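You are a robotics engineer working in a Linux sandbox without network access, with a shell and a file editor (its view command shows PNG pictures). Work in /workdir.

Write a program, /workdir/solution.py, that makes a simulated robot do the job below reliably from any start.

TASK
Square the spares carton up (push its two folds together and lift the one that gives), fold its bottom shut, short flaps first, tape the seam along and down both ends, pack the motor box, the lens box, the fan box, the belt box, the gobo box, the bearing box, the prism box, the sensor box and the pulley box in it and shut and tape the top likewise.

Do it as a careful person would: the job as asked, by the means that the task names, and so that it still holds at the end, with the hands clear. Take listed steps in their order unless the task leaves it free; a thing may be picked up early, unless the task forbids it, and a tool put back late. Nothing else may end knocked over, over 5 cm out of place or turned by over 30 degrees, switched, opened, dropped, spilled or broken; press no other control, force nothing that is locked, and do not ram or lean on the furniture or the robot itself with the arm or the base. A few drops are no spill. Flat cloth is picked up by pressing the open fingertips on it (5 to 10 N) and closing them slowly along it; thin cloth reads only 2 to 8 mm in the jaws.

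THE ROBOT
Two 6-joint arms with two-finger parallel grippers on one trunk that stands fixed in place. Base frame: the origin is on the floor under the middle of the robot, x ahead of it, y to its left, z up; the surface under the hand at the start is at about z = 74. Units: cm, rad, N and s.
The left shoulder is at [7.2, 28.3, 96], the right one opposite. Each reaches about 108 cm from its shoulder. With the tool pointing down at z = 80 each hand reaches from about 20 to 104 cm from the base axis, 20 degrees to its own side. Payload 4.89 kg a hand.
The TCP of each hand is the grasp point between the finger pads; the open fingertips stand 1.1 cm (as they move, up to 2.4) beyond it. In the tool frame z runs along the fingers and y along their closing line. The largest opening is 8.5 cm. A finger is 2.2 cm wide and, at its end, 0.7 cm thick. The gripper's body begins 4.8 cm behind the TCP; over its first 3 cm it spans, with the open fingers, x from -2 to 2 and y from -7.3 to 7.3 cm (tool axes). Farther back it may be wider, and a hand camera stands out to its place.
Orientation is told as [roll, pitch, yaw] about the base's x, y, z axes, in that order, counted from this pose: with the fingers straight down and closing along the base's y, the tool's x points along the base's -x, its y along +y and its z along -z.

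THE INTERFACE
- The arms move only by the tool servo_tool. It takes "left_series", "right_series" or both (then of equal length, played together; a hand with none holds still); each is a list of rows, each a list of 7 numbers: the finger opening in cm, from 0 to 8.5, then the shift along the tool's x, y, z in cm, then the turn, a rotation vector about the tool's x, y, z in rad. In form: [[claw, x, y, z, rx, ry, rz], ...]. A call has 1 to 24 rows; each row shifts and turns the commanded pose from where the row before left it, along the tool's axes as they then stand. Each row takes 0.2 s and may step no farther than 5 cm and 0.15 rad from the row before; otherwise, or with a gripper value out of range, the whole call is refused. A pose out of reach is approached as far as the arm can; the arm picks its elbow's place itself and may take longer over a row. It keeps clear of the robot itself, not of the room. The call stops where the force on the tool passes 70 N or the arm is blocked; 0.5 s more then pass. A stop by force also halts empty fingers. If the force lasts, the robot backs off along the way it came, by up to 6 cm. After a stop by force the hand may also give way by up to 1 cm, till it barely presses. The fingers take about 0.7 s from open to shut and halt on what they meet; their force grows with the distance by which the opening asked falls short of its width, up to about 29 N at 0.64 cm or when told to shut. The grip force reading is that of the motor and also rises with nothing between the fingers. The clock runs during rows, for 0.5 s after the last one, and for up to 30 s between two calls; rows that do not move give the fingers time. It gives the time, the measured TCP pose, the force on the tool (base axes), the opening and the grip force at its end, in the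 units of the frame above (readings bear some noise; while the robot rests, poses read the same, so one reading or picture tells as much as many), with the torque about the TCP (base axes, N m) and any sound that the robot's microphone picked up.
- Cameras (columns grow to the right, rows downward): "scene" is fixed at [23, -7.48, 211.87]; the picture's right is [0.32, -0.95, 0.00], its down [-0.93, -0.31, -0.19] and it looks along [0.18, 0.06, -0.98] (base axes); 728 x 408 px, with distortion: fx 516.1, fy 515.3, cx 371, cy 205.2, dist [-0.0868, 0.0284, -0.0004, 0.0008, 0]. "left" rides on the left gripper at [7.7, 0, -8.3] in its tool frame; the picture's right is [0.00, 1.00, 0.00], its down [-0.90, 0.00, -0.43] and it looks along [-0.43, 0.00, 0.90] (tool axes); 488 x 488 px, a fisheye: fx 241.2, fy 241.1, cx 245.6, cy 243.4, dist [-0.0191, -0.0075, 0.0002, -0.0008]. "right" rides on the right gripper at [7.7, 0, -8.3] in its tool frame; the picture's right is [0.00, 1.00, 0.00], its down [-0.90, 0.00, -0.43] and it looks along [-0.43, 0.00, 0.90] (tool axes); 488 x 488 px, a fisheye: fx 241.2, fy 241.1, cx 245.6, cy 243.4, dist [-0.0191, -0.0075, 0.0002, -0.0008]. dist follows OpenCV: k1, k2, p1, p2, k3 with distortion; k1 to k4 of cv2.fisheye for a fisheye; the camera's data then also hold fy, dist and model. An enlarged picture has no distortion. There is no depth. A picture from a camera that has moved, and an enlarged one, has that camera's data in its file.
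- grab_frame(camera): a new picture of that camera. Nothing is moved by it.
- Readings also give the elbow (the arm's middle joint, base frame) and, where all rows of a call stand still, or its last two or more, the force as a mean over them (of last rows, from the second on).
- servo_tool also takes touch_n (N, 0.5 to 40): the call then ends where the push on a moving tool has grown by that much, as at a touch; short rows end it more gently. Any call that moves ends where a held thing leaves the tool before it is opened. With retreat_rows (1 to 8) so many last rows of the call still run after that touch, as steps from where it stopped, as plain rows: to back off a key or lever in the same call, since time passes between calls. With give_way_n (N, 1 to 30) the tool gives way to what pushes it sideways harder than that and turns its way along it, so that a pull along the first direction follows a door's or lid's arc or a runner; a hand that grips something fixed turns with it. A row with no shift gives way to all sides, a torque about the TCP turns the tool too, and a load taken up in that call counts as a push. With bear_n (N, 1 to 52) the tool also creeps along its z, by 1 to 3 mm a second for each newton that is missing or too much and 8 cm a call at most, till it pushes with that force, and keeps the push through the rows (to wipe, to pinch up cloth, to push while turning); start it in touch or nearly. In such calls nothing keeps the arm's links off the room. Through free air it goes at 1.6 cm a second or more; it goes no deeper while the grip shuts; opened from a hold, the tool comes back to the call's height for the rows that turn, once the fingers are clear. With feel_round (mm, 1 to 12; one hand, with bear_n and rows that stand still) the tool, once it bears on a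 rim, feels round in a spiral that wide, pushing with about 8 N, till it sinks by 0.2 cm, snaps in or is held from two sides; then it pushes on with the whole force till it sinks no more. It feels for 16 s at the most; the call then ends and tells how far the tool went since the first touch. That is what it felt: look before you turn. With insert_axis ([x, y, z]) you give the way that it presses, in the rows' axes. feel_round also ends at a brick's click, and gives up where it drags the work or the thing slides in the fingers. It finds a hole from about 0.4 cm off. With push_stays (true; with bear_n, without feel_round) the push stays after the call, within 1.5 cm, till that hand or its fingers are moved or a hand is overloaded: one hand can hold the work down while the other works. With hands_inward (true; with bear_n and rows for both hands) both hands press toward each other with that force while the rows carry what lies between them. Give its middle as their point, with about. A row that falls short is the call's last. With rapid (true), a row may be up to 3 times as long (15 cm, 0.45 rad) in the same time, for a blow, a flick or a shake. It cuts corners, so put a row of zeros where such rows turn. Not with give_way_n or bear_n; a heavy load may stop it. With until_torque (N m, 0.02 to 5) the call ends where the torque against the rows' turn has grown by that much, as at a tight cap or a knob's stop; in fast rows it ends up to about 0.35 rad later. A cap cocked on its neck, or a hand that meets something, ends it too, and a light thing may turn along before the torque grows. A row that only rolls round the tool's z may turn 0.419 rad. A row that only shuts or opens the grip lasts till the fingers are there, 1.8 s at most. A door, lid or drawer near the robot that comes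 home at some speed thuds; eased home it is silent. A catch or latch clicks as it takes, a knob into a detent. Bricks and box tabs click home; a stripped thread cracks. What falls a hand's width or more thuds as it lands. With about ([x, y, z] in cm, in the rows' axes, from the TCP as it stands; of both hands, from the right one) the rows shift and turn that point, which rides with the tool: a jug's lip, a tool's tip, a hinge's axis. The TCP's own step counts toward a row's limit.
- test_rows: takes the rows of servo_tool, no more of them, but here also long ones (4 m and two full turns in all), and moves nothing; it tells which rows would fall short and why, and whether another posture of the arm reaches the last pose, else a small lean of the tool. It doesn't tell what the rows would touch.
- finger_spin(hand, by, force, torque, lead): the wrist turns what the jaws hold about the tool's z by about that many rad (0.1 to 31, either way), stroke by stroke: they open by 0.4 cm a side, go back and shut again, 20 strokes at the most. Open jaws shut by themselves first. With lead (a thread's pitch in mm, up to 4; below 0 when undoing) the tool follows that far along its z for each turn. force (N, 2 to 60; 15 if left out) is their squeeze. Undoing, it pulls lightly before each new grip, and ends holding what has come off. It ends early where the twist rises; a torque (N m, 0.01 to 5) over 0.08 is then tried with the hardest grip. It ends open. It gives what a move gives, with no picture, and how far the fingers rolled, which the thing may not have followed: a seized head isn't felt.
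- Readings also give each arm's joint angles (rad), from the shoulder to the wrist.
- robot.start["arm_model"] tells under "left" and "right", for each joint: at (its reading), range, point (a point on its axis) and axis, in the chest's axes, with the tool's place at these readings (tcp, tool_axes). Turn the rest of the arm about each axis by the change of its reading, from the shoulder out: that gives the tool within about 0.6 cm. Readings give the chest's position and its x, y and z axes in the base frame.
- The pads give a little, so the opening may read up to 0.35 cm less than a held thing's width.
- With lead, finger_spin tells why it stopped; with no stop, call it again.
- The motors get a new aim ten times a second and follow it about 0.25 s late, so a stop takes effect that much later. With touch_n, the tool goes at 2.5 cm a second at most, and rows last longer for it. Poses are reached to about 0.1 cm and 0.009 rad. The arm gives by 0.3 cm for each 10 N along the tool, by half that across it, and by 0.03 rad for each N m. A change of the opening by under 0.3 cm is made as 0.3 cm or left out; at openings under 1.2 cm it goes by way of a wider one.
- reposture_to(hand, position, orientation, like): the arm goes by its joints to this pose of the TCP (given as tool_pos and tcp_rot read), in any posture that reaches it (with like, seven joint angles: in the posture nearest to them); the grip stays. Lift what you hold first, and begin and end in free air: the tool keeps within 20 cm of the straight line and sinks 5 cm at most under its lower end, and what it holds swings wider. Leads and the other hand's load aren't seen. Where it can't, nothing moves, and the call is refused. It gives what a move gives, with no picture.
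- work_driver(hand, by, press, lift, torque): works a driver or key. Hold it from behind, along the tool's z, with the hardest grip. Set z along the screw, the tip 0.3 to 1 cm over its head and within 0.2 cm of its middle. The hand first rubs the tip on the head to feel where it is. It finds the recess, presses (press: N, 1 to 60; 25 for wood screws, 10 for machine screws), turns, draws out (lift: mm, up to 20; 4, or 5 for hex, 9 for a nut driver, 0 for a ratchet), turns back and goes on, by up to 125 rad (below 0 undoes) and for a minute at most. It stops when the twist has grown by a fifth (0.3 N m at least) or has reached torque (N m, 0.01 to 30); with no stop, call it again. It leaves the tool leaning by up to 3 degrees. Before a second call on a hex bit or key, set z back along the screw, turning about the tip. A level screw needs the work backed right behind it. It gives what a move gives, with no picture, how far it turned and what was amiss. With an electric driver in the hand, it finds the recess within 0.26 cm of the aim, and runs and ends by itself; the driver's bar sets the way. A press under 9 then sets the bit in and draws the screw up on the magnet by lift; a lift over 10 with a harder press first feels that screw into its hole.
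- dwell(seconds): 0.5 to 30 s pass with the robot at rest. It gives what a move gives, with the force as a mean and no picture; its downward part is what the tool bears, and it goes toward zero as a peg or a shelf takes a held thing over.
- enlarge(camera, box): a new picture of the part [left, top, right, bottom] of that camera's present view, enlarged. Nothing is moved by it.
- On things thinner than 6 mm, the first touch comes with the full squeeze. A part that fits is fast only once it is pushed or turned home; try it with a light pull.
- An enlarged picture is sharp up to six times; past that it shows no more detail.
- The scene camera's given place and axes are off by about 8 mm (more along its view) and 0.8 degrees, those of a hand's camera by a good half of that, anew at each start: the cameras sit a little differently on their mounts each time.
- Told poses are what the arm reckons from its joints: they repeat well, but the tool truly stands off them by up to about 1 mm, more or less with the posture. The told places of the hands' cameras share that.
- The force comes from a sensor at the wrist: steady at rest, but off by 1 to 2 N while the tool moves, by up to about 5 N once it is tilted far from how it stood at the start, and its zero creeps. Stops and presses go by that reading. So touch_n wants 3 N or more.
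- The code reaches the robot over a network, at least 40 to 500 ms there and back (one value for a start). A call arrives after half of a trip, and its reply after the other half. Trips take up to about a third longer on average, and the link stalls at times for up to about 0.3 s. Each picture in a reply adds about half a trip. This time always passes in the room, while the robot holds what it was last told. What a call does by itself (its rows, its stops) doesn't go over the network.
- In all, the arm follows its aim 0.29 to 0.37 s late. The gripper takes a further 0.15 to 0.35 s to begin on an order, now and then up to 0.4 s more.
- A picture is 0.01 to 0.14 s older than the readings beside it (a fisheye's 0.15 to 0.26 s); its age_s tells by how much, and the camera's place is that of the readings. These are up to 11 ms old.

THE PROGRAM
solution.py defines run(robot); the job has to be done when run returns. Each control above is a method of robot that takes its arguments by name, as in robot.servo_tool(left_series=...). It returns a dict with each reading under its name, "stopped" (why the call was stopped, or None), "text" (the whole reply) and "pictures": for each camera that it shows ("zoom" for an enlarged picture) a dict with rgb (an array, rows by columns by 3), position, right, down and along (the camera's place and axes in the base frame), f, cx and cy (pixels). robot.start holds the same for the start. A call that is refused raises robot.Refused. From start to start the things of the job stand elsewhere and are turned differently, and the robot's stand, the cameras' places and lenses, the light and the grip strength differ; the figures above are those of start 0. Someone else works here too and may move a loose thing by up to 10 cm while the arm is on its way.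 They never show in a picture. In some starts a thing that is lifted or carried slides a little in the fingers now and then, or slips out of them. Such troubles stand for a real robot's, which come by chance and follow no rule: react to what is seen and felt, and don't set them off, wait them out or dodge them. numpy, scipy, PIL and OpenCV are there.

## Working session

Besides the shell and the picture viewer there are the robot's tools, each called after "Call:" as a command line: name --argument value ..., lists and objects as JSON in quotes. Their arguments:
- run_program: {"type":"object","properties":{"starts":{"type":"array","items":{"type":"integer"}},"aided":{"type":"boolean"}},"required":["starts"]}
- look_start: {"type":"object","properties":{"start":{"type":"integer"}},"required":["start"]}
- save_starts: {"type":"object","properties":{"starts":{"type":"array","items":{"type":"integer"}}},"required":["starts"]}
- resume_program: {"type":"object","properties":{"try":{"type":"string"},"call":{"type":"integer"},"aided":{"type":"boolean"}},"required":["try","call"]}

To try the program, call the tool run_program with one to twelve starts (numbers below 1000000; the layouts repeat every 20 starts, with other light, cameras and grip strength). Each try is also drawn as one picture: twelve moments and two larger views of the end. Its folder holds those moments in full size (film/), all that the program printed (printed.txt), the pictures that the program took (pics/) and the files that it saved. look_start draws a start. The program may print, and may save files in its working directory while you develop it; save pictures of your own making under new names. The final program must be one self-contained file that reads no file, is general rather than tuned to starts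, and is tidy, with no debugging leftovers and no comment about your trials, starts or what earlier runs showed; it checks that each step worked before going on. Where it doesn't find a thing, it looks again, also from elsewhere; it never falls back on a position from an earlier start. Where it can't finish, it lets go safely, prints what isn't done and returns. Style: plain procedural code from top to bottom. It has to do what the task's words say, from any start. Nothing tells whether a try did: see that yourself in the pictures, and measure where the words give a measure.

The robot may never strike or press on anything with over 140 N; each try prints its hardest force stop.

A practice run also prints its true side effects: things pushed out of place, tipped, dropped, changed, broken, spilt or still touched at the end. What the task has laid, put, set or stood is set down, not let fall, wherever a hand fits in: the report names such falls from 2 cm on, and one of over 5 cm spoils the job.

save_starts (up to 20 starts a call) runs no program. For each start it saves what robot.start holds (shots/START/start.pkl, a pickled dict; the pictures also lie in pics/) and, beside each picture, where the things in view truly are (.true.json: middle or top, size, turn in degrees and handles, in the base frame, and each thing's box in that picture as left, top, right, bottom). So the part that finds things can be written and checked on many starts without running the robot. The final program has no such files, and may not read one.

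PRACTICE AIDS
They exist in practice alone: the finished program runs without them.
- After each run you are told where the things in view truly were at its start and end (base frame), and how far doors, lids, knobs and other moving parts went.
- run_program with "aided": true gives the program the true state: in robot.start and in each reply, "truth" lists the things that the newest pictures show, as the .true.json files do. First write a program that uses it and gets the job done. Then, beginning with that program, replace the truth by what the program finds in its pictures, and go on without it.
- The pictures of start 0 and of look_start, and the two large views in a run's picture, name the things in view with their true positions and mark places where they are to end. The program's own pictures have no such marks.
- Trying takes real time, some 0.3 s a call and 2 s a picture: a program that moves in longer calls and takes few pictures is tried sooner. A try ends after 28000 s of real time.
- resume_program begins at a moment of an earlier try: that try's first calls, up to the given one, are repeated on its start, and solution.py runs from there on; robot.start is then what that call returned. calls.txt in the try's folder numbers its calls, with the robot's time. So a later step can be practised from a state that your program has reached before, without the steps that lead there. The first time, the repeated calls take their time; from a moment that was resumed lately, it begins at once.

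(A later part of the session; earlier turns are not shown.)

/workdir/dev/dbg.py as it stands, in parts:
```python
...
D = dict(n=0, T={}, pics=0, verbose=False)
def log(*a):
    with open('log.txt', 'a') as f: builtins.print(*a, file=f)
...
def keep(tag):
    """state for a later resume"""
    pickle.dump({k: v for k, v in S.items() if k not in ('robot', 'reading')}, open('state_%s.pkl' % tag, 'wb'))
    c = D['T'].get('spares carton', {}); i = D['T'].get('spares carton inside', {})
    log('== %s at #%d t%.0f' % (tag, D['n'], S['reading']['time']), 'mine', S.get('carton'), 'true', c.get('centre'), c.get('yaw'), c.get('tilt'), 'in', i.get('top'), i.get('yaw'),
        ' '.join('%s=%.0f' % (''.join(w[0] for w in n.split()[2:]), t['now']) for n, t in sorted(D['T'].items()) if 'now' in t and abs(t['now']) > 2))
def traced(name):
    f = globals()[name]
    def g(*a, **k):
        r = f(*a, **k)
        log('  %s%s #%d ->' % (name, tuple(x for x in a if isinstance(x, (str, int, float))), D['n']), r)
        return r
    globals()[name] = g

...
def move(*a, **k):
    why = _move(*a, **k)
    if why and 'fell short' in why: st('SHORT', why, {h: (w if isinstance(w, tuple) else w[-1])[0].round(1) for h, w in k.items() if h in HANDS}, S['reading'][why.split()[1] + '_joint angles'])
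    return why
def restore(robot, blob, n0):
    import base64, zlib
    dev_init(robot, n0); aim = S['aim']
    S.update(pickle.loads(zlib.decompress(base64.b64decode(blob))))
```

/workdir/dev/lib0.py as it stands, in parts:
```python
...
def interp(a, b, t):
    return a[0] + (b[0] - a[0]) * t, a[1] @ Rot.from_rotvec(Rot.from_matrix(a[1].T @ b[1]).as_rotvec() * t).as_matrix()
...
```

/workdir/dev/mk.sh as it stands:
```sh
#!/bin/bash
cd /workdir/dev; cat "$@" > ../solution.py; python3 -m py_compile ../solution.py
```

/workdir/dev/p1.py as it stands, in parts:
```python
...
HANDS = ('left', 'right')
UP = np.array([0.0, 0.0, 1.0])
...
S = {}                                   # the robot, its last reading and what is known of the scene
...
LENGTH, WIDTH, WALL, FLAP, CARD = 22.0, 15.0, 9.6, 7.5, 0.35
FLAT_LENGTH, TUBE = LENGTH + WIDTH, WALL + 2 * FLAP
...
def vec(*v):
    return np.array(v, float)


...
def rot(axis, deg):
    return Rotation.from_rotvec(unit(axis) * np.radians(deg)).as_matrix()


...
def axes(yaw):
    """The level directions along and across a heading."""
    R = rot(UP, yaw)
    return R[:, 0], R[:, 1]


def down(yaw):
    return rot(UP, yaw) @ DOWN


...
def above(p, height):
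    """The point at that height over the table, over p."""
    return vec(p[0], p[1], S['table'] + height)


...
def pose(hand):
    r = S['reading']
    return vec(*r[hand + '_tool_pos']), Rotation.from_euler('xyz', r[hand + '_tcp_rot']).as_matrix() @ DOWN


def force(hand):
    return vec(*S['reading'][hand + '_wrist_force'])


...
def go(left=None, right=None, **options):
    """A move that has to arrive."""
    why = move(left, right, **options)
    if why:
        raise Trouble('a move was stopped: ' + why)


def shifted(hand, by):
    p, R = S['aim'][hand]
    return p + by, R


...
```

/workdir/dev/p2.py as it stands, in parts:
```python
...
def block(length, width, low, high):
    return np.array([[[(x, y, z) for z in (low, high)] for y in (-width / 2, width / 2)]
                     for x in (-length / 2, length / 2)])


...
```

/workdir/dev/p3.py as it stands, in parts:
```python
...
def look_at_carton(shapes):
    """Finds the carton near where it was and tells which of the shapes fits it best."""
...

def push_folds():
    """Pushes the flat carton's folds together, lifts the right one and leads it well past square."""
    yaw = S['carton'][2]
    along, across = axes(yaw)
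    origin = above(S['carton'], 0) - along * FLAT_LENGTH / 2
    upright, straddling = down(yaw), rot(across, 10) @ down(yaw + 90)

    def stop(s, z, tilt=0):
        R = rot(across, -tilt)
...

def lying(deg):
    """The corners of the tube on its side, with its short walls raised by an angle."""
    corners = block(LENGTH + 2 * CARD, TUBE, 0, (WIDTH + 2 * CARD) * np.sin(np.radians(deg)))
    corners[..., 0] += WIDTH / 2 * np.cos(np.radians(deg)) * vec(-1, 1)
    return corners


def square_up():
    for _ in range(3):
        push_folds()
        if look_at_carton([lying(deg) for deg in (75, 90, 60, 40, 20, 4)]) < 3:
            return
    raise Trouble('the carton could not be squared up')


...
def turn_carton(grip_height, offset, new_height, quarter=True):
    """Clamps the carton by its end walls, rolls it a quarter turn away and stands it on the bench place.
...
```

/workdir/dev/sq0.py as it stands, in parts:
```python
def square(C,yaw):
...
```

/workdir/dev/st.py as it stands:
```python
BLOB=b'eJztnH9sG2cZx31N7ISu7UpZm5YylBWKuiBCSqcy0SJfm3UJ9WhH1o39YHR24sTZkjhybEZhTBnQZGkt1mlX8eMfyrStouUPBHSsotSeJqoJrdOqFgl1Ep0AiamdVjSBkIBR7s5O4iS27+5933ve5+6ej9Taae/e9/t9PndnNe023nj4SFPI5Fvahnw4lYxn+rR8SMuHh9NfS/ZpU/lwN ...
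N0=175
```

```bash
cd /workdir/dev; python3 - <<'E'
s=open('p3.py').read()
a=s.index('def push_folds'); b=s.index('def lying')
s=s[:a]+'''def push_folds(newtons, height):
    """Pushes the flat carton's folds together, lifts the right one and leads it well past square.

    The right hand's outer fingertip pushes at that height; its inner one later caps the fold."""
    yaw = S['carton'][2]
    along, across = axes(yaw)
    origin = above(S['carton'], 0) - along * (FLAT_LENGTH / 2 + 1)
    straddling = rot(across, 10) @ down(yaw + 90)

    def stop(s, z, tilt=0):
        R = rot(across, -tilt)
        tip = origin + along * s + UP * (z + 2.2 * np.sin(np.radians(tilt)))
        return tip + R @ (2.4 * UP - 1.1 * along), R @ down(yaw), 0

    def pusher(s, z):
        return origin + along * s + UP * z + straddling @ vec(0, 4.25, -1.1), straddling, 8.5

    def raised(deg):
        c, s = np.cos(np.radians(deg)), np.sin(np.radians(deg))
        z = WIDTH * s + np.interp(deg, [20, 40, 90, 105, 115], [height - 0.52, -0.28, -0.28, -0.48, -0.78])
        x = np.interp(deg, [40, 80], [WIDTH * c + CARD * s, ((z - CARD) * c + CARD) / s])
        x -= np.interp(deg, [10, 20, 40, 90, 110], [squeeze, 0.55 * squeeze, 0.8, 0.4, 0.3])
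        return stop(-CARD * s, 0.15, np.interp(deg, [40, 70, 90, 100], [0, 15, 28, 35])), pusher(LENGTH + x, z)

    def lift(*angles):
        left, right = zip(*map(raised, angles))
        return move(left=list(left), right=list(right), step=0.5, turn=0.06)

    start = FLAT_LENGTH + 2.4
    go(left=[stop(0, z) for z in (14, 2)], right=[pusher(start, z) for z in (14, 2)])
    if move(left=stop(0, 0.15), right=pusher(start, height), step=0.3, touch_n=6):
        return
    if not move(right=pusher(FLAT_LENGTH - 2, height), step=0.25, touch_n=10):
        return
    for _ in range(5):
        missing = newtons - force('right') @ along
        if missing > 3:
            move(right=shifted('right', -along * min(1.2, missing / 17)), step=0.4)
    squeeze = (pusher(FLAT_LENGTH, height)[0] - S['aim']['right'][0]) @ along
    if squeeze > 4.5 or lift(5, 10) or lift(15, 20, 30) or force('right') @ along > 27:
        move(right=[pusher(FLAT_LENGTH - 0.5, 2), pusher(start, 1)], step=0.5)
        return
    lift(*range(40, 101, 10))
    go(left=[shifted('left', -along * 3 + UP * 2), shifted('left', -along * 12 + UP * 12)])
    move(right=[raised(deg)[1] for deg in (*range(105, 131, 5), 134, *range(130, 64, -5))], step=0.9)
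    go(right=shifted('right', along * 2 + UP * 6))


'''+s[b:]
s=s.replace('''    for _ in range(3):
        push_folds()
''','''    for newtons, height in ((42, 0.6), (50, 0.75), (55, 0.45), (55, 0.6)):
        push_folds(newtons, height)
''')
open('p3.py','w').write(s)
E
cat > t2.py <<'E'
def run(robot):
    restore(robot,BLOB,N0); D['verbose']=True
    S['aim']={h:pose(h) for h in HANDS}
    for n in ('pick','set_down','look_at_flat','look_at_carton','fit_block','search_boxes','close_in'): traced(n)
    try:
        square_up(); keep('square')
        turn_carton(7.7,0,12.35); look_at_carton([block(22.7,15.7,0,TUBE)]); keep('stood')
    except Exception: log(traceback.format_exc())
E
./mk.sh p1.py p2.py p3.py dbg.py st.py t2.py
```

```text
(no output)
```

Call:
resume_program --try "044_start1" --call 175 --aided true

```text
start 1: the program ran to its end; ended at 390 s after 39 calls; force stops 1, the hardest at 77 N; side effects: none; picture: runs/047_start1/film.png
truly, at the start (base frame, cm): spares carton middle [33.5, -19.1, 74.2], turned -72.0 degrees; motor box middle [63.7, 5.4, 75.8], turned 55.0 degrees; spares carton inside top [29.5, -20.4, 81.8], turned -72.0 degrees; lens box middle [42.8, 3.0, 75.6], turned -18.0 degrees; fan box middle [60.6, 13.6, 75.2], turned 136.0 degrees; belt box middle [36.9, 10.7, 75.1], turned 36.0 degrees; gobo box middle [57.6, -7.7, 75.0], turned -5.0 degrees; bearing box middle [49.2, 9.8, 75.4], turned -174.0 degrees; prism box middle [49.7, 19.6, 75.5], turned 31.0 degrees; sensor box middle [52.4, -19.4, 75.0], turned 177.0 degrees; pulley box middle [47.1, -4.0, 75.3], turned -54.0 degrees; spares carton back top flap middle [46.4, -30.7, 75.1], turned to 0.0 degrees (shut 90.0, open 0.0); spares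 carton back wall middle [38.2, -33.4, 75.1], turned to 178.0 degrees (shut 90.0, open 0.0); spares carton back bottom flap middle [30.0, -36.1, 75.1], turned to 0.0 degrees (shut 90.0, open 0.0); red tape gun middle [44.4, -62.5, 76.9], turned -15.0 degrees; spares carton front top flap middle [41.7, -16.4, 74.2], turned to 0.0 degrees (shut 90.0, open 0.0)
truly, at the end (base frame, cm): spares carton middle [46.4, 7.0, 74.2], turned -83.0 degrees; motor box middle [57.3, 24.6, 75.8], turned 23.0 degrees; lens box middle [47.0, 27.7, 75.6], turned -55.0 degrees; fan box middle [60.9, 15.0, 75.2], turned 120.0 degrees; belt box middle [36.3, 21.3, 75.1], turned 8.0 degrees; gobo box middle [66.0, 25.1, 75.0], turned 35.0 degrees; bearing box middle [41.0, 23.7, 75.4], turned -123.0 degrees; prism box middle [49.7, 23.1, 75.5], turned 2.0 degrees; sensor box middle [34.9, 27.3, 75.0], turned -145.0 degrees; pulley box middle [68.7, 17.6, 75.3], turned -55.0 degrees; spares carton right wall middle [48.2, -6.7, 81.3], turned to 69.8 degrees (shut 90.0, open 0.0); spares carton right bottom flap middle [40.0, -7.7, 81.3], turned to -0.0 degrees (shut 90.0, open 0.0); spares carton back wall middle [47.1, 1.9, 88.6], turned to 110.2 degrees (shut 90.0, open 0.0); spares carton right top flap middle [56.4, -5.6, 81.3], turned to -0.0 degrees (shut 90.0, open 0.0); spares carton left wall middle [45.3, 15.5, 81.5], turned to 69.8 degrees (shut 90.0, open 0.0); spares carton back bottom flap middle [38.5, 0.8, 88.6], turned to 0.0 degrees (shut 90.0, open 0.0)
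truly, parts that move: spares carton back top flap turns from 90 (shut) to 0 (open) degrees: 0 at the start, -1.3 to 0 on the way, -1.3 at the end; spares carton back wall turns from 90 (shut) to 0 (open) degrees: 178 at the start, 69.6 to 178 on the way, 110.2 at the end; spares carton back bottom flap turns from 90 (shut) to 0 (open) degrees: 0 at the start, 0 to 0 on the way, 0 at the end; spares carton front top flap turns from 90 (shut) to 0 (open) degrees: 0 at the start, 0 to 0 on the way, 0 at the end; spares carton left wall turns from 90 (shut) to 0 (open) degrees: 2 at the start, 2 to 101.6 on the way, 69.8 at the end; spares carton left bottom flap turns from 90 (shut) to 0 (open) degrees: 0 at the start, 0 to 0.6 on the way, 0.6 at the end; spares carton left top flap turns from 90 (shut) to 0 (open) degrees: 0 at the start, -0.1 to 0 on the way, -0.1 at the end; spares carton right wall turns from 90 (shut) to 0 (open) degrees: 38.5 at the start, 6.2 to 110.4 on the way, 69.8 at the end
```

```bash
cd /workdir/runs/047_start1; cut -c1-190 log.txt
```

```text
#176 servo t304 L [46.9  5.5 78.4] [-0.1  0.   0.1] 0.0 R [ 52.  -30.5  77.8] [0.3 0.1 1.5] 8.53  
#177 servo t306 L [46.9  5.5 76.6] [0.  0.3 0.1] 0.0 R [ 52.  -30.5  76.4] [0.1 0.1 0.5] 8.53  
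#178 servo t310 L [46.9  5.8 76.6] [-0.3  1.7  0.1] 0.0 R [ 51.7 -27.9  76.4] [-0.6 -0.1  0.6] 8.53 stopped in row 14 (right hand): the force on the tool changed by as much as was asked; the
#179 servo t311 L [46.8  6.2 76.6] [-2.9 16.7  3.1] 0.0 R [ 51.6 -27.3  76.5] [  3.7 -20.1   0.7] 8.57  
#180 servo t312 L [46.8  6.7 76.6] [-5.  33.1  5.7] 0.0 R [ 51.6 -26.7  76.6] [  4.7 -38.2   1. ] 8.57  
#181 servo t313 L [46.7  6.8 76.6] [-5.5 36.3  6.3] 0.0 R [ 51.6 -26.6  76.6] [  6.3 -42.    1.3] 8.57  
#182 servo t315 L [46.7  6.8 76.6] [-5.4 37.5  6.3] 0.0 R [ 51.5 -26.3  78.8] [  6.9 -36.2   5.6] 8.57  
#183 servo t318 L [46.8  6.2 76.6] [-0.9 10.6  1.6] 0.0 R [ 51.3 -25.5  83.4] [ 2.1 -7.5  2.3] 8.57  
#184 servo t324 L [46.7  6.8 76.8] [ 0.   2.1 -1.9] 0.0 R [ 50.2 -18.   90.1] [ 1.3 -2.4  5.3] 8.57  
#185 servo t327 L [46.7  7.3 76.9] [ 0.3 -0.7 -2.2] 0.0 R [ 49.2 -11.2  90.3] [ 0.1 -1.   2.6] 8.53  
#186 servo t329 L [45.  19.1 88.9] [ 0.4 -2.2 -0.6] 0.0 R [ 49.2 -11.2  90.2] [ 0.5 -0.1  0.3] 8.53  
#187 servo t332 L [45.  19.1 88.9] [ 0.2 -1.8 -0.8] 0.0 R [48.4 -5.2 89.4] [-1.8 -2.   6.1] 8.57 stopped in row 14 (right hand): the force on the tool passed its limit at 77 N (the readin  1
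#188 servo t334 L [45.  19.  88.9] [ 0.3 -2.3 -0.7] 0.0 R [48.7 -7.2 95.3] [0.  1.3 0.4] 8.53  
#189 servo t335 L [ 45.   19.  106.1] [ 0.3 -2.1 -0.8] 0.0 R [ 48.6  -7.  105.9] [0.2 0.2 0.1] 8.53  
#190 servo t338 L [ 48.2  -5.9 112.9] [ 0.5 -1.8 -0.6] 0.0 R [ 48.1 -23.5 113.1] [ 0.7 -0.4  1. ] 8.53  
#191 dwell t339 L [ 48.2  -5.8 112.9] [ 0.6 -1.7 -0.4] 0.0 R [ 48.1 -23.5 113.1] [1.3 0.1 0.3] 8.53  
#192 grab_ t339 L [ 48.2  -5.8 112.9] [ 0.6 -1.7 -0.4] 0.0 R [ 48.1 -23.5 113.1] [1.3 0.1 0.3] 8.53   None
  fit_block(12, 30) #193 -> (array([ 49.46,  -6.61, -81.08]), 0.17174434661865234)
  fit_block(12, 30) #193 -> (array([ 49.85,  -2.55, -80.24]), 0.35336615244547526)
  fit_block(12, 30) #193 -> (array([ 46.43,  -5.4 , -80.57]), 0.22797270921560434)
  fit_block(12, 30) #193 -> (array([ 47.68,  -1.47, -80.49]), 0.9697803575165418)
  fit_block(12, 30) #193 -> (array([ 46.35,  -3.79, -81.07]), 0.3761306876566873)
  fit_block(12, 30) #193 -> (array([ 46.73,  -6.46, -80.25]), 0.2612275662629501)
  look_at_carton() #193 -> 3
#194 servo t344 L [44.2 19.  78.6] [-0.3  0.2  0.6] 0.0 R [ 50.3 -17.4  77.9] [0.8 0.7 0.8] 8.53   1, the hardest at 77 N
#195 servo t346 L [44.2 19.  76.7] [-0.1  0.   0.6] 0.0 R [ 50.3 -17.4  76.7] [-0.5 -0.4  0.9] 8.53  
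#196 servo t350 L [44.2 19.2 76.8] [-0.2  2.   0.1] 0.0 R [ 49.8 -14.1  76.8] [ 0.5 -0.9  0.4] 8.53 stopped in row 17 (right hand): the force on the tool changed by as much as was asked; the
#197 servo t351 L [44.1 19.6 76.8] [-2.6 17.   1.9] 0.0 R [ 49.8 -13.6  76.7] [  2.8 -21.6   2.9] 8.57  
#198 servo t353 L [44.  20.2 76.8] [-5.3 34.9  4.2] 0.0 R [ 49.7 -13.   76.8] [  6.1 -42.7   3.5] 8.6  
#199 servo t354 L [44.  20.3 76.8] [-6.4 41.2  5. ] 0.0 R [ 49.6 -12.8  76.8] [  7.2 -49.8   4.3] 8.6  
#200 servo t356 L [43.9 20.4 76.8] [-6.4 43.2  4.9] 0.0 R [ 49.6 -12.4  78.9] [  5.9 -40.    9.3] 8.57  
#201 servo t359 L [44.1 19.5 76.7] [-1.2  5.9  0.4] 0.0 R [ 49.4 -11.7  83.2] [-0.4 -2.9  1.8] 8.53  
#202 servo t364 L [44.  20.1 77. ] [-0.7  0.  -0.1] 0.0 R [48.1 -4.4 89.7] [-0.2 -1.3  0.3] 8.53  
#203 servo t368 L [44.  20.7 77.1] [ 0.6 -3.4  3.6] 0.0 R [47.   2.3 90. ] [ 0.4 -1.2  1.4] 8.53  
#204 servo t370 L [41.8 32.4 89.2] [-0.4 -2.4 -0.6] 0.0 R [47.   2.3 90. ] [0.3 0.2 1.4] 8.53  
#205 servo t375 L [41.9 32.4 89.2] [-0.2 -2.4 -0.7] 0.0 R [46.7  4.5 89.1] [0.6 0.1 0.7] 8.53  
#206 servo t380 L [41.9 32.4 89.2] [-0.3 -2.2 -1. ] 0.0 R [48.4 -6.  89.1] [0.3 0.8 0.8] 8.53  
#207 servo t381 L [41.9 32.4 89.2] [-0.2 -2.4 -0.7] 0.0 R [48.8 -8.  95. ] [0.  0.5 0.2] 8.53  
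#208 servo t382 L [ 41.9  32.1 106.4] [ 0.2 -2.3 -0.2] 0.0 R [ 48.7  -7.9 105.9] [-0.8  0.   0.3] 8.53  
#209 servo t385 L [ 46.    7.5 113. ] [ 0.2 -1.7 -0.4] 0.0 R [ 46.  -10.7 112.8] [1.1 0.5 1.3] 8.53  
#210 dwell t386 L [ 46.    7.5 113. ] [ 0.  -1.5 -0.3] 0.0 R [ 46.  -10.6 112.8] [1.1 0.8 1.1] 8.53  
#211 grab_ t386 L [ 46.    7.5 113. ] [ 0.  -1.5 -0.3] 0.0 R [ 46.  -10.6 112.8] [1.1 0.8 1.1] 8.53   None
  fit_block(12, 30) #212 -> (array([ 46.63,   4.74, -82.46]), 0.8083842207745808)
  fit_block(12, 30) #212 -> (array([ 46.98,   2.84, -82.21]), 0.4725245067051479)
  fit_block(12, 30) #212 -> (array([ 46.11,   4.64, -82.38]), 0.47615305582682294)
  fit_block(12, 30) #212 -> (array([ 45.04,  10.59, -71.44]), 0.2954633272611178)
  fit_block(12, 30) #212 -> (array([ 43.36,  -0.66, -82.69]), 0.33434317662165713)
  fit_block(12, 30) #212 -> (array([ 41.61,  13.64, -81.99]), 0.3520796639578683)
  look_at_carton() #212 -> 0
== square at #212 t386 mine [ 46.63   4.74 -82.46] true [47.0, 4.2, 74.2] -81.0 0 in [42.3, 6.5, 81.8] -83.0 bw=110 lw=70 rw=70
#213 servo t389 L [43.7 23.4 98.8] [ 1.  -3.5 -0.4] 5.95 R [ 48.6 -14.5  98. ] [1.8 0.7 1.5] 5.98   1, the hardest at 77 N
#214 servo t390 L [43.6 23.4 98.7] [ 0.3 -3.2 -0.3] 5.95 R [ 48.6 -14.1  94.8] [1.7 1.4 0.8] 5.98  
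#214 SHORT t390 L [43.6 23.4 98.7] [ 0.3 -3.2 -0.3] 5.95 R [ 48.6 -14.1  94.8] [1.7 1.4 0.8] 5.98   the left hand fell short {} [-0.452, -0.4, 0.0, 2.777, 2.829, 0.614, -1.988]
Traceback (most recent call last):
  File "solution.py", line 971, in run
    turn_carton(7.7,0,12.35); look_at_carton([block(22.7,15.7,0,TUBE)]); keep('stood')
    ~~~~~~~~~~~^^^^^^^^^^^^^
  File "solution.py", line 882, in turn_carton
    go(**clamping(middle, yaw, 15, spin))
    ~~^^^^^^^^^^^^^^^^^^^^^^^^^^^^^^^^^^^
  File "solution.py", line 155, in go
    raise Trouble('a move was stopped: ' + why)
<run_path>.Trouble: a move was stopped: the left hand fell short
```

```bash
cd /workdir/dev; python3 - <<'E'
s=open('p3.py').read()
s=s.replace('''        tip = origin + along * s + UP * (z + 2.2 * np.sin(np.radians(tilt)))
        return tip + R @ (2.4 * UP - 1.1 * along), R @ down(yaw), 0''','''        return origin + along * s + UP * z + R @ (2.4 * UP - 1.1 * along), R @ down(yaw), 0''')
s=s.replace('''        return stop(-CARD * s, 0.15, np.interp(deg, [40, 70, 90, 100], [0, 15, 28, 35])), pusher(LENGTH + x, z)''','''        tilt, low = (np.interp(deg, [40, 70, 90, 110], values) for values in ([0, 15, 30, 48], [0.15, 0.75, 2.2, 5.0]))
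        wall = np.interp(deg, [40, 70], [-CARD * s, ((low - CARD) * c - CARD) / s])
        return stop(wall, low, tilt), pusher(LENGTH + x, z)''')
s=s.replace("lift(*range(40, 101, 10))","lift(*range(40, 111, 10))").replace("range(105, 131, 5)","range(115, 131, 5)")
open('p3.py','w').write(s)
E
./mk.sh p1.py p2.py p3.py dbg.py st.py t2.py
```

```text
(no output)
```

Call:
resume_program --try "044_start1" --call 175 --aided true

```text
start 1: the program ran to its end; ended at 377 s after 36 calls; force stops 0; side effects: none; picture: runs/048_start1/film.png
truly, at the start (base frame, cm): spares carton middle [33.5, -19.1, 74.2], turned -72.0 degrees; motor box middle [63.7, 5.4, 75.8], turned 55.0 degrees; spares carton inside top [29.5, -20.4, 81.8], turned -72.0 degrees; lens box middle [42.8, 3.0, 75.6], turned -18.0 degrees; fan box middle [60.6, 13.6, 75.2], turned 136.0 degrees; belt box middle [36.9, 10.7, 75.1], turned 36.0 degrees; gobo box middle [57.6, -7.7, 75.0], turned -5.0 degrees; bearing box middle [49.2, 9.8, 75.4], turned -174.0 degrees; prism box middle [49.7, 19.6, 75.5], turned 31.0 degrees; sensor box middle [52.4, -19.4, 75.0], turned 177.0 degrees; pulley box middle [47.1, -4.0, 75.3], turned -54.0 degrees; spares carton back top flap middle [46.4, -30.7, 75.1], turned to 0.0 degrees (shut 90.0, open 0.0); spares carton back wall middle [38.2, -33.4, 75.1], turned to 178.0 degrees (shut 90.0, open 0.0); spares carton back bottom flap middle [30.0, -36.1, 75.1], turned to 0.0 degrees (shut 90.0, open 0.0); red tape gun middle [44.4, -62.5, 76.9], turned -15.0 degrees; spares carton front top flap middle [41.7, -16.4, 74.2], turned to 0.0 degrees (shut 90.0, open 0.0)
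truly, at the end (base frame, cm): spares carton middle [43.6, -19.4, 86.4], turned -55.0 degrees; motor box middle [57.2, 22.9, 75.8], turned 34.0 degrees; spares carton inside top [49.8, -15.0, 90.6], turned -55.0 degrees; lens box middle [47.0, 27.7, 75.6], turned -55.0 degrees; fan box middle [60.6, 14.7, 75.2], turned 125.0 degrees; belt box middle [37.0, 14.7, 75.1], turned 35.0 degrees; gobo box middle [66.0, 25.1, 75.0], turned 35.0 degrees; bearing box middle [41.4, 22.4, 75.4], turned -145.0 degrees; prism box middle [49.7, 19.6, 75.5], turned 31.0 degrees; sensor box middle [34.9, 27.3, 75.0], turned -145.0 degrees; pulley box middle [68.7, 17.6, 75.3], turned -55.0 degrees; spares carton left bottom flap middle [43.5, -5.9, 94.6], turned to 0.0 degrees (shut 90.0, open 0.0); spares carton front bottom flap middle [43.6, -19.4, 95.0], turned to 0.2 degrees (shut 90.0, open 0.0); spares carton back bottom flap middle [56.2, -10.7, 95.0], turned to 0.0 degrees (shut 90.0, open 0.0); spares carton right bottom flap middle [56.3, -24.2, 94.6], turned to -0.0 degrees (shut 90.0, open 0.0); spares carton left wall middle [43.5, -5.9, 86.4], turned to 89.1 degrees (shut 90.0, open 0.0)
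truly, parts that move: spares carton back top flap turns from 90 (shut) to 0 (open) degrees: 0 at the start, 0 to 0 on the way, 0 at the end; spares carton back wall turns from 90 (shut) to 0 (open) degrees: 178 at the start, 71.4 to 178 on the way, 111.3 at the end; spares carton back bottom flap turns from 90 (shut) to 0 (open) degrees: 0 at the start, 0 to 0 on the way, 0 at the end; spares carton front top flap turns from 90 (shut) to 0 (open) degrees: 0 at the start, 0 to 0 on the way, 0 at the end; spares carton left wall turns from 90 (shut) to 0 (open) degrees: 2 at the start, 2 to 108.6 on the way, 89.1 at the end; spares carton left bottom flap turns from 90 (shut) to 0 (open) degrees: 0 at the start, 0 to 0 on the way, 0 at the end; spares carton left top flap turns from 90 (shut) to 0 (open) degrees: 0 at the start, 0 to 0 on the way, 0 at the end; spares carton front bottom flap turns from 90 (shut) to 0 (open) degrees: 0.2 at the start, 0.2 to 0.2 on the way, 0.2 at the end
```

```bash
cd /workdir/runs/048_start1; cut -c1-190 log.txt | tail -n +7
```

```text
#182 servo t315 L [46.7  6.8 76.6] [-5.4 37.5  6.3] 0.0 R [ 51.5 -26.3  78.8] [  6.9 -36.2   5.6] 8.57  
#183 servo t318 L [46.8  6.2 76.6] [-0.9 10.6  1.6] 0.0 R [ 51.3 -25.5  83.4] [ 2.1 -7.5  2.3] 8.57  
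#184 servo t324 L [46.8  6.7 76.9] [-0.2  5.4 -1.4] 0.0 R [ 50.2 -18.   90.1] [ 1.1 -2.8  6.2] 8.57  
#185 servo t328 L [46.5  9.1 79.9] [ 0.5 -1.6 -2.1] 0.0 R [48.9 -9.  89.4] [ 0.5 -1.3  1.6] 8.53  
#186 servo t330 L [44.8 20.9 92. ] [ 0.6 -3.3 -0.7] 0.0 R [48.9 -9.  89.4] [1.2 0.  0.5] 8.53  
#187 servo t336 L [44.8 20.9 92. ] [ 0.4 -3.2 -0.8] 0.0 R [ 49.1 -11.2  90.2] [-0.2  0.5  0.2] 8.53  
#188 servo t339 L [44.8 20.9 92. ] [ 0.6 -3.1 -0.8] 0.0 R [ 50.4 -19.5  89.1] [0.3 1.1 0.1] 8.53  
#189 servo t340 L [44.8 20.9 92. ] [ 0.2 -2.9 -0.8] 0.0 R [ 50.7 -21.5  95.1] [0.7 0.8 0.3] 8.53  
#190 servo t342 L [ 44.8  20.8 106.2] [ 0.8 -3.1 -0.7] 0.0 R [ 50.7 -21.5 106. ] [0.8 0.3 1.1] 8.53  
#191 servo t345 L [ 48.3  -5.9 112.9] [ 0.4 -1.4 -0.1] 0.0 R [ 48.2 -24.3 112.9] [0.2 1.2 0.2] 8.53  
#192 dwell t346 L [ 48.4  -5.8 112.9] [ 0.3 -1.5 -0.7] 0.0 R [ 48.2 -24.3 112.9] [0.6 1.1 0.1] 8.53  
  fit_block(12, 30) #194 -> (array([ 48.73,  -8.3 , -81.88]), 0.6499673403226413)
  fit_block(12, 30) #194 -> (array([ 48.46,  -5.59, -81.27]), 0.4809118906656901)
  fit_block(12, 30) #194 -> (array([ 47.99,  -7.16, -81.18]), 0.5778617177690778)
  fit_block(12, 30) #194 -> (array([ 46.19,  -0.14, -81.27]), 0.3215871927689533)
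  fit_block(12, 30) #194 -> (array([ 45.35, -13.35, -81.4 ]), 0.26026819830071435)
  fit_block(12, 30) #194 -> (array([ 44.1 , -17.73, -80.95]), 0.24679798828928093)
  look_at_carton() #194 -> 0
== square at #194 t346 mine [ 48.73  -8.3  -81.88] true [48.4, -5.5, 74.2] -82.0 0 in [44.3, -6.1, 81.8] -82.0 bw=111 lw=69 rw=69
#195 servo t349 L [45.6 10.7 98.3] [ 1.2 -3.2  0.1] 5.95 R [ 51.  -27.7  98.2] [2.1 0.6 1.3] 5.98  
#196 servo t351 L [45.9  8.8 82.3] [ 0.7 -3.2 -0.7] 5.95 R [ 50.6 -25.6  82.2] [1.7 1.1 2. ] 5.98  
#197 servo t354 L [46.4  5.  82.3] [-1.6  4.   0.2] 6.05 R [ 50.1 -21.8  82.3] [ 3.  -4.4  3.8] 6.09  
#198 servo t355 L [46.4  4.9 82.3] [-1.5  7.5 -0.9] 6.05 R [ 50.2 -21.7  82.3] [ 4.3 -9.3  4.3] 6.09  
#199 servo t356 L [46.5  4.8 82.3] [-1.8 10.2 -1.1] 6.09 R [ 50.1 -21.7  82.3] [  5.5 -11.4   2.9] 6.09  
  close_in(10.9, 14) #199 -> 10.566369037256372
#200 servo t358 L [46.5  4.8 91. ] [-1.4 10.  -1.5] 6.05 R [ 50.2 -21.7  91.1] [  3.8 -12.1   0.8] 6.09  
#201 servo t364 L [42.8 -3.9 91. ] [-8.1  9.  -0.7] 6.09 R [ 58.  -25.9  90.9] [  7.4 -13.8   0.3] 6.09  
#202 servo t365 L [42.9 -3.9 87.9] [-8.   8.5 -0.5] 6.09 R [ 58.1 -25.9  87.9] [  7.4 -14.5   0.7] 6.09  
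#203 servo t367 L [42.8 -3.8 87.2] [-1.1 -2.  -1. ] 5.98 R [ 58.2 -25.9  87.2] [ 0.8 -3.9  1.2] 5.98 stopped in row 7 (right hand): the force on the tool changed by as much as was asked; the
#204 servo t369 L [41.1 -1.5 87.2] [ 1.  -3.9 -0.6] 5.95 R [ 59.6 -28.   87.2] [-1.4 -2.2  1.1] 5.98  
#205 servo t371 L [ 39.5   0.9 103.2] [ 0.6 -4.1 -0.7] 5.95 R [ 61.3 -30.4 103.2] [-1.3 -1.5  1.3] 5.98  
#206 servo t373 L [ 39.1   0.7 106.7] [ 0.9 -2.1 -0.2] 5.95 R [ 61.  -30.7 106.6] [ 0.6 -0.7  0.7] 5.98  
#207 servo t374 L [ 39.1   0.7 106.7] [ 0.7 -2.1  0. ] 5.95 R [ 61.  -30.7 106.6] [ 0.7 -0.3  1.3] 5.98  
#208 servo t376 L [ 48.5  -6.  117.6] [ 0.  -1.6 -0.3] 5.95 R [ 48.4 -24.  117.6] [1.8 0.7 1.1] 5.98  
#209 dwell t377 L [ 48.5  -5.9 117.6] [ 0.1 -1.7  0. ] 5.95 R [ 48.4 -24.  117.6] [1.4 0.8 1.4] 5.98  
  fit_block(12, 30) #211 -> (array([ 49.94, -15.12, -54.74]), 0.871322995140439)
  look_at_carton() #211 -> 0
== stood at #211 t377 mine [ 49.94 -15.12 -54.74] true [43.6, -19.4, 86.4] -55.0 90 in [49.8, -15.0, 90.6] -55.0 bw=111 lw=89 rw=89
```

```bash
cd /workdir/dev; ls -la
```

```text
total 216
drwxr-xr-x 2 agent agent  4096 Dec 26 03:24 .
drwxr-xr-x 8 agent agent  4096 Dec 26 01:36 ..
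-rw-r--r-- 1 agent agent  3275 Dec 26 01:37 cam.py
-rw-r--r-- 1 agent agent  3921 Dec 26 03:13 dbg.py
-rw-r--r-- 1 agent agent  1146 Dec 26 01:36 e1.py
-rw-r--r-- 1 agent agent   456 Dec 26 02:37 e10.py
-rw-r--r-- 1 agent agent  1071 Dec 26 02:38 e11.py
-rw-r--r-- 1 agent agent   353 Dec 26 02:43 e12.py
-rw-r--r-- 1 agent agent   529 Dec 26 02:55 e13.py
-rw-r--r-- 1 agent agent   959 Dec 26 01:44 e2.py
-rw-r--r-- 1 agent agent   488 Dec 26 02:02 e3.py
-rw-r--r-- 1 agent agent  1039 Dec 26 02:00 e4.py
-rw-r--r-- 1 agent agent   627 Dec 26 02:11 e5.py
-rw-r--r-- 1 agent agent   583 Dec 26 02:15 e6.py
-rw-r--r-- 1 agent agent  1555 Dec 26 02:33 e7.py
-rw-r--r-- 1 agent agent  1043 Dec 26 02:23 e8.py
-rw-r--r-- 1 agent agent  1176 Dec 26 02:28 e9.py
-rw-r--r-- 1 agent agent   717 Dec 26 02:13 fl0.py
-rw-r--r-- 1 agent agent  1679 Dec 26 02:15 gun0.py
-rw-r--r-- 1 agent agent  1954 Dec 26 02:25 kin.py
-rw-r--r-- 1 agent agent   293 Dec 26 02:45 lay.py
-rw-r--r-- 1 agent agent  8849 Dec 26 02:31 lib0.py
-rwxr-xr-x 1 agent agent    93 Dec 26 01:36 mk.sh
-rw-r--r-- 1 agent agent  1478 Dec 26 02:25 model0.py
-rw-r--r-- 1 agent agent   823 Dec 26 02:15 mont.py
-rw-r--r-- 1 agent agent   352 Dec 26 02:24 o1.py
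-rw-r--r-- 1 agent agent  1092 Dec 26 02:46 o2.py
-rw-r--r-- 1 agent agent  1442 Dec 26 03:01 o3.py
-rw-r--r-- 1 agent agent   482 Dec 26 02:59 o4.py
-rw-r--r-- 1 agent agent  1510 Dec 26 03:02 o5.py
-rw-r--r-- 1 agent agent  2199 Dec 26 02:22 off.py
-rw-r--r-- 1 agent agent  1212 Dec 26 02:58 ov.py
-rw-r--r-- 1 agent agent  5464 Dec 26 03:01 p1.py
-rw-r--r-- 1 agent agent 15145 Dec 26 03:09 p2.py
-rw-r--r-- 1 agent agent 18018 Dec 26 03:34 p3.py
-rw-r--r-- 1 agent agent   401 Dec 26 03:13 rs.py
-rw-r--r-- 1 agent agent  3007 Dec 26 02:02 sq0.py
-rw-r--r-- 1 agent agent  3716 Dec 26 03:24 st.py
-rw-r--r-- 1 agent agent   502 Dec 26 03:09 t1.py
-rw-r--r-- 1 agent agent   402 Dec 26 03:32 t2.py
-rw-r--r-- 1 agent agent  1265 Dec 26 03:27 t3.py
-rw-r--r-- 1 agent agent  1147 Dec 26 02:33 tp0.py
```

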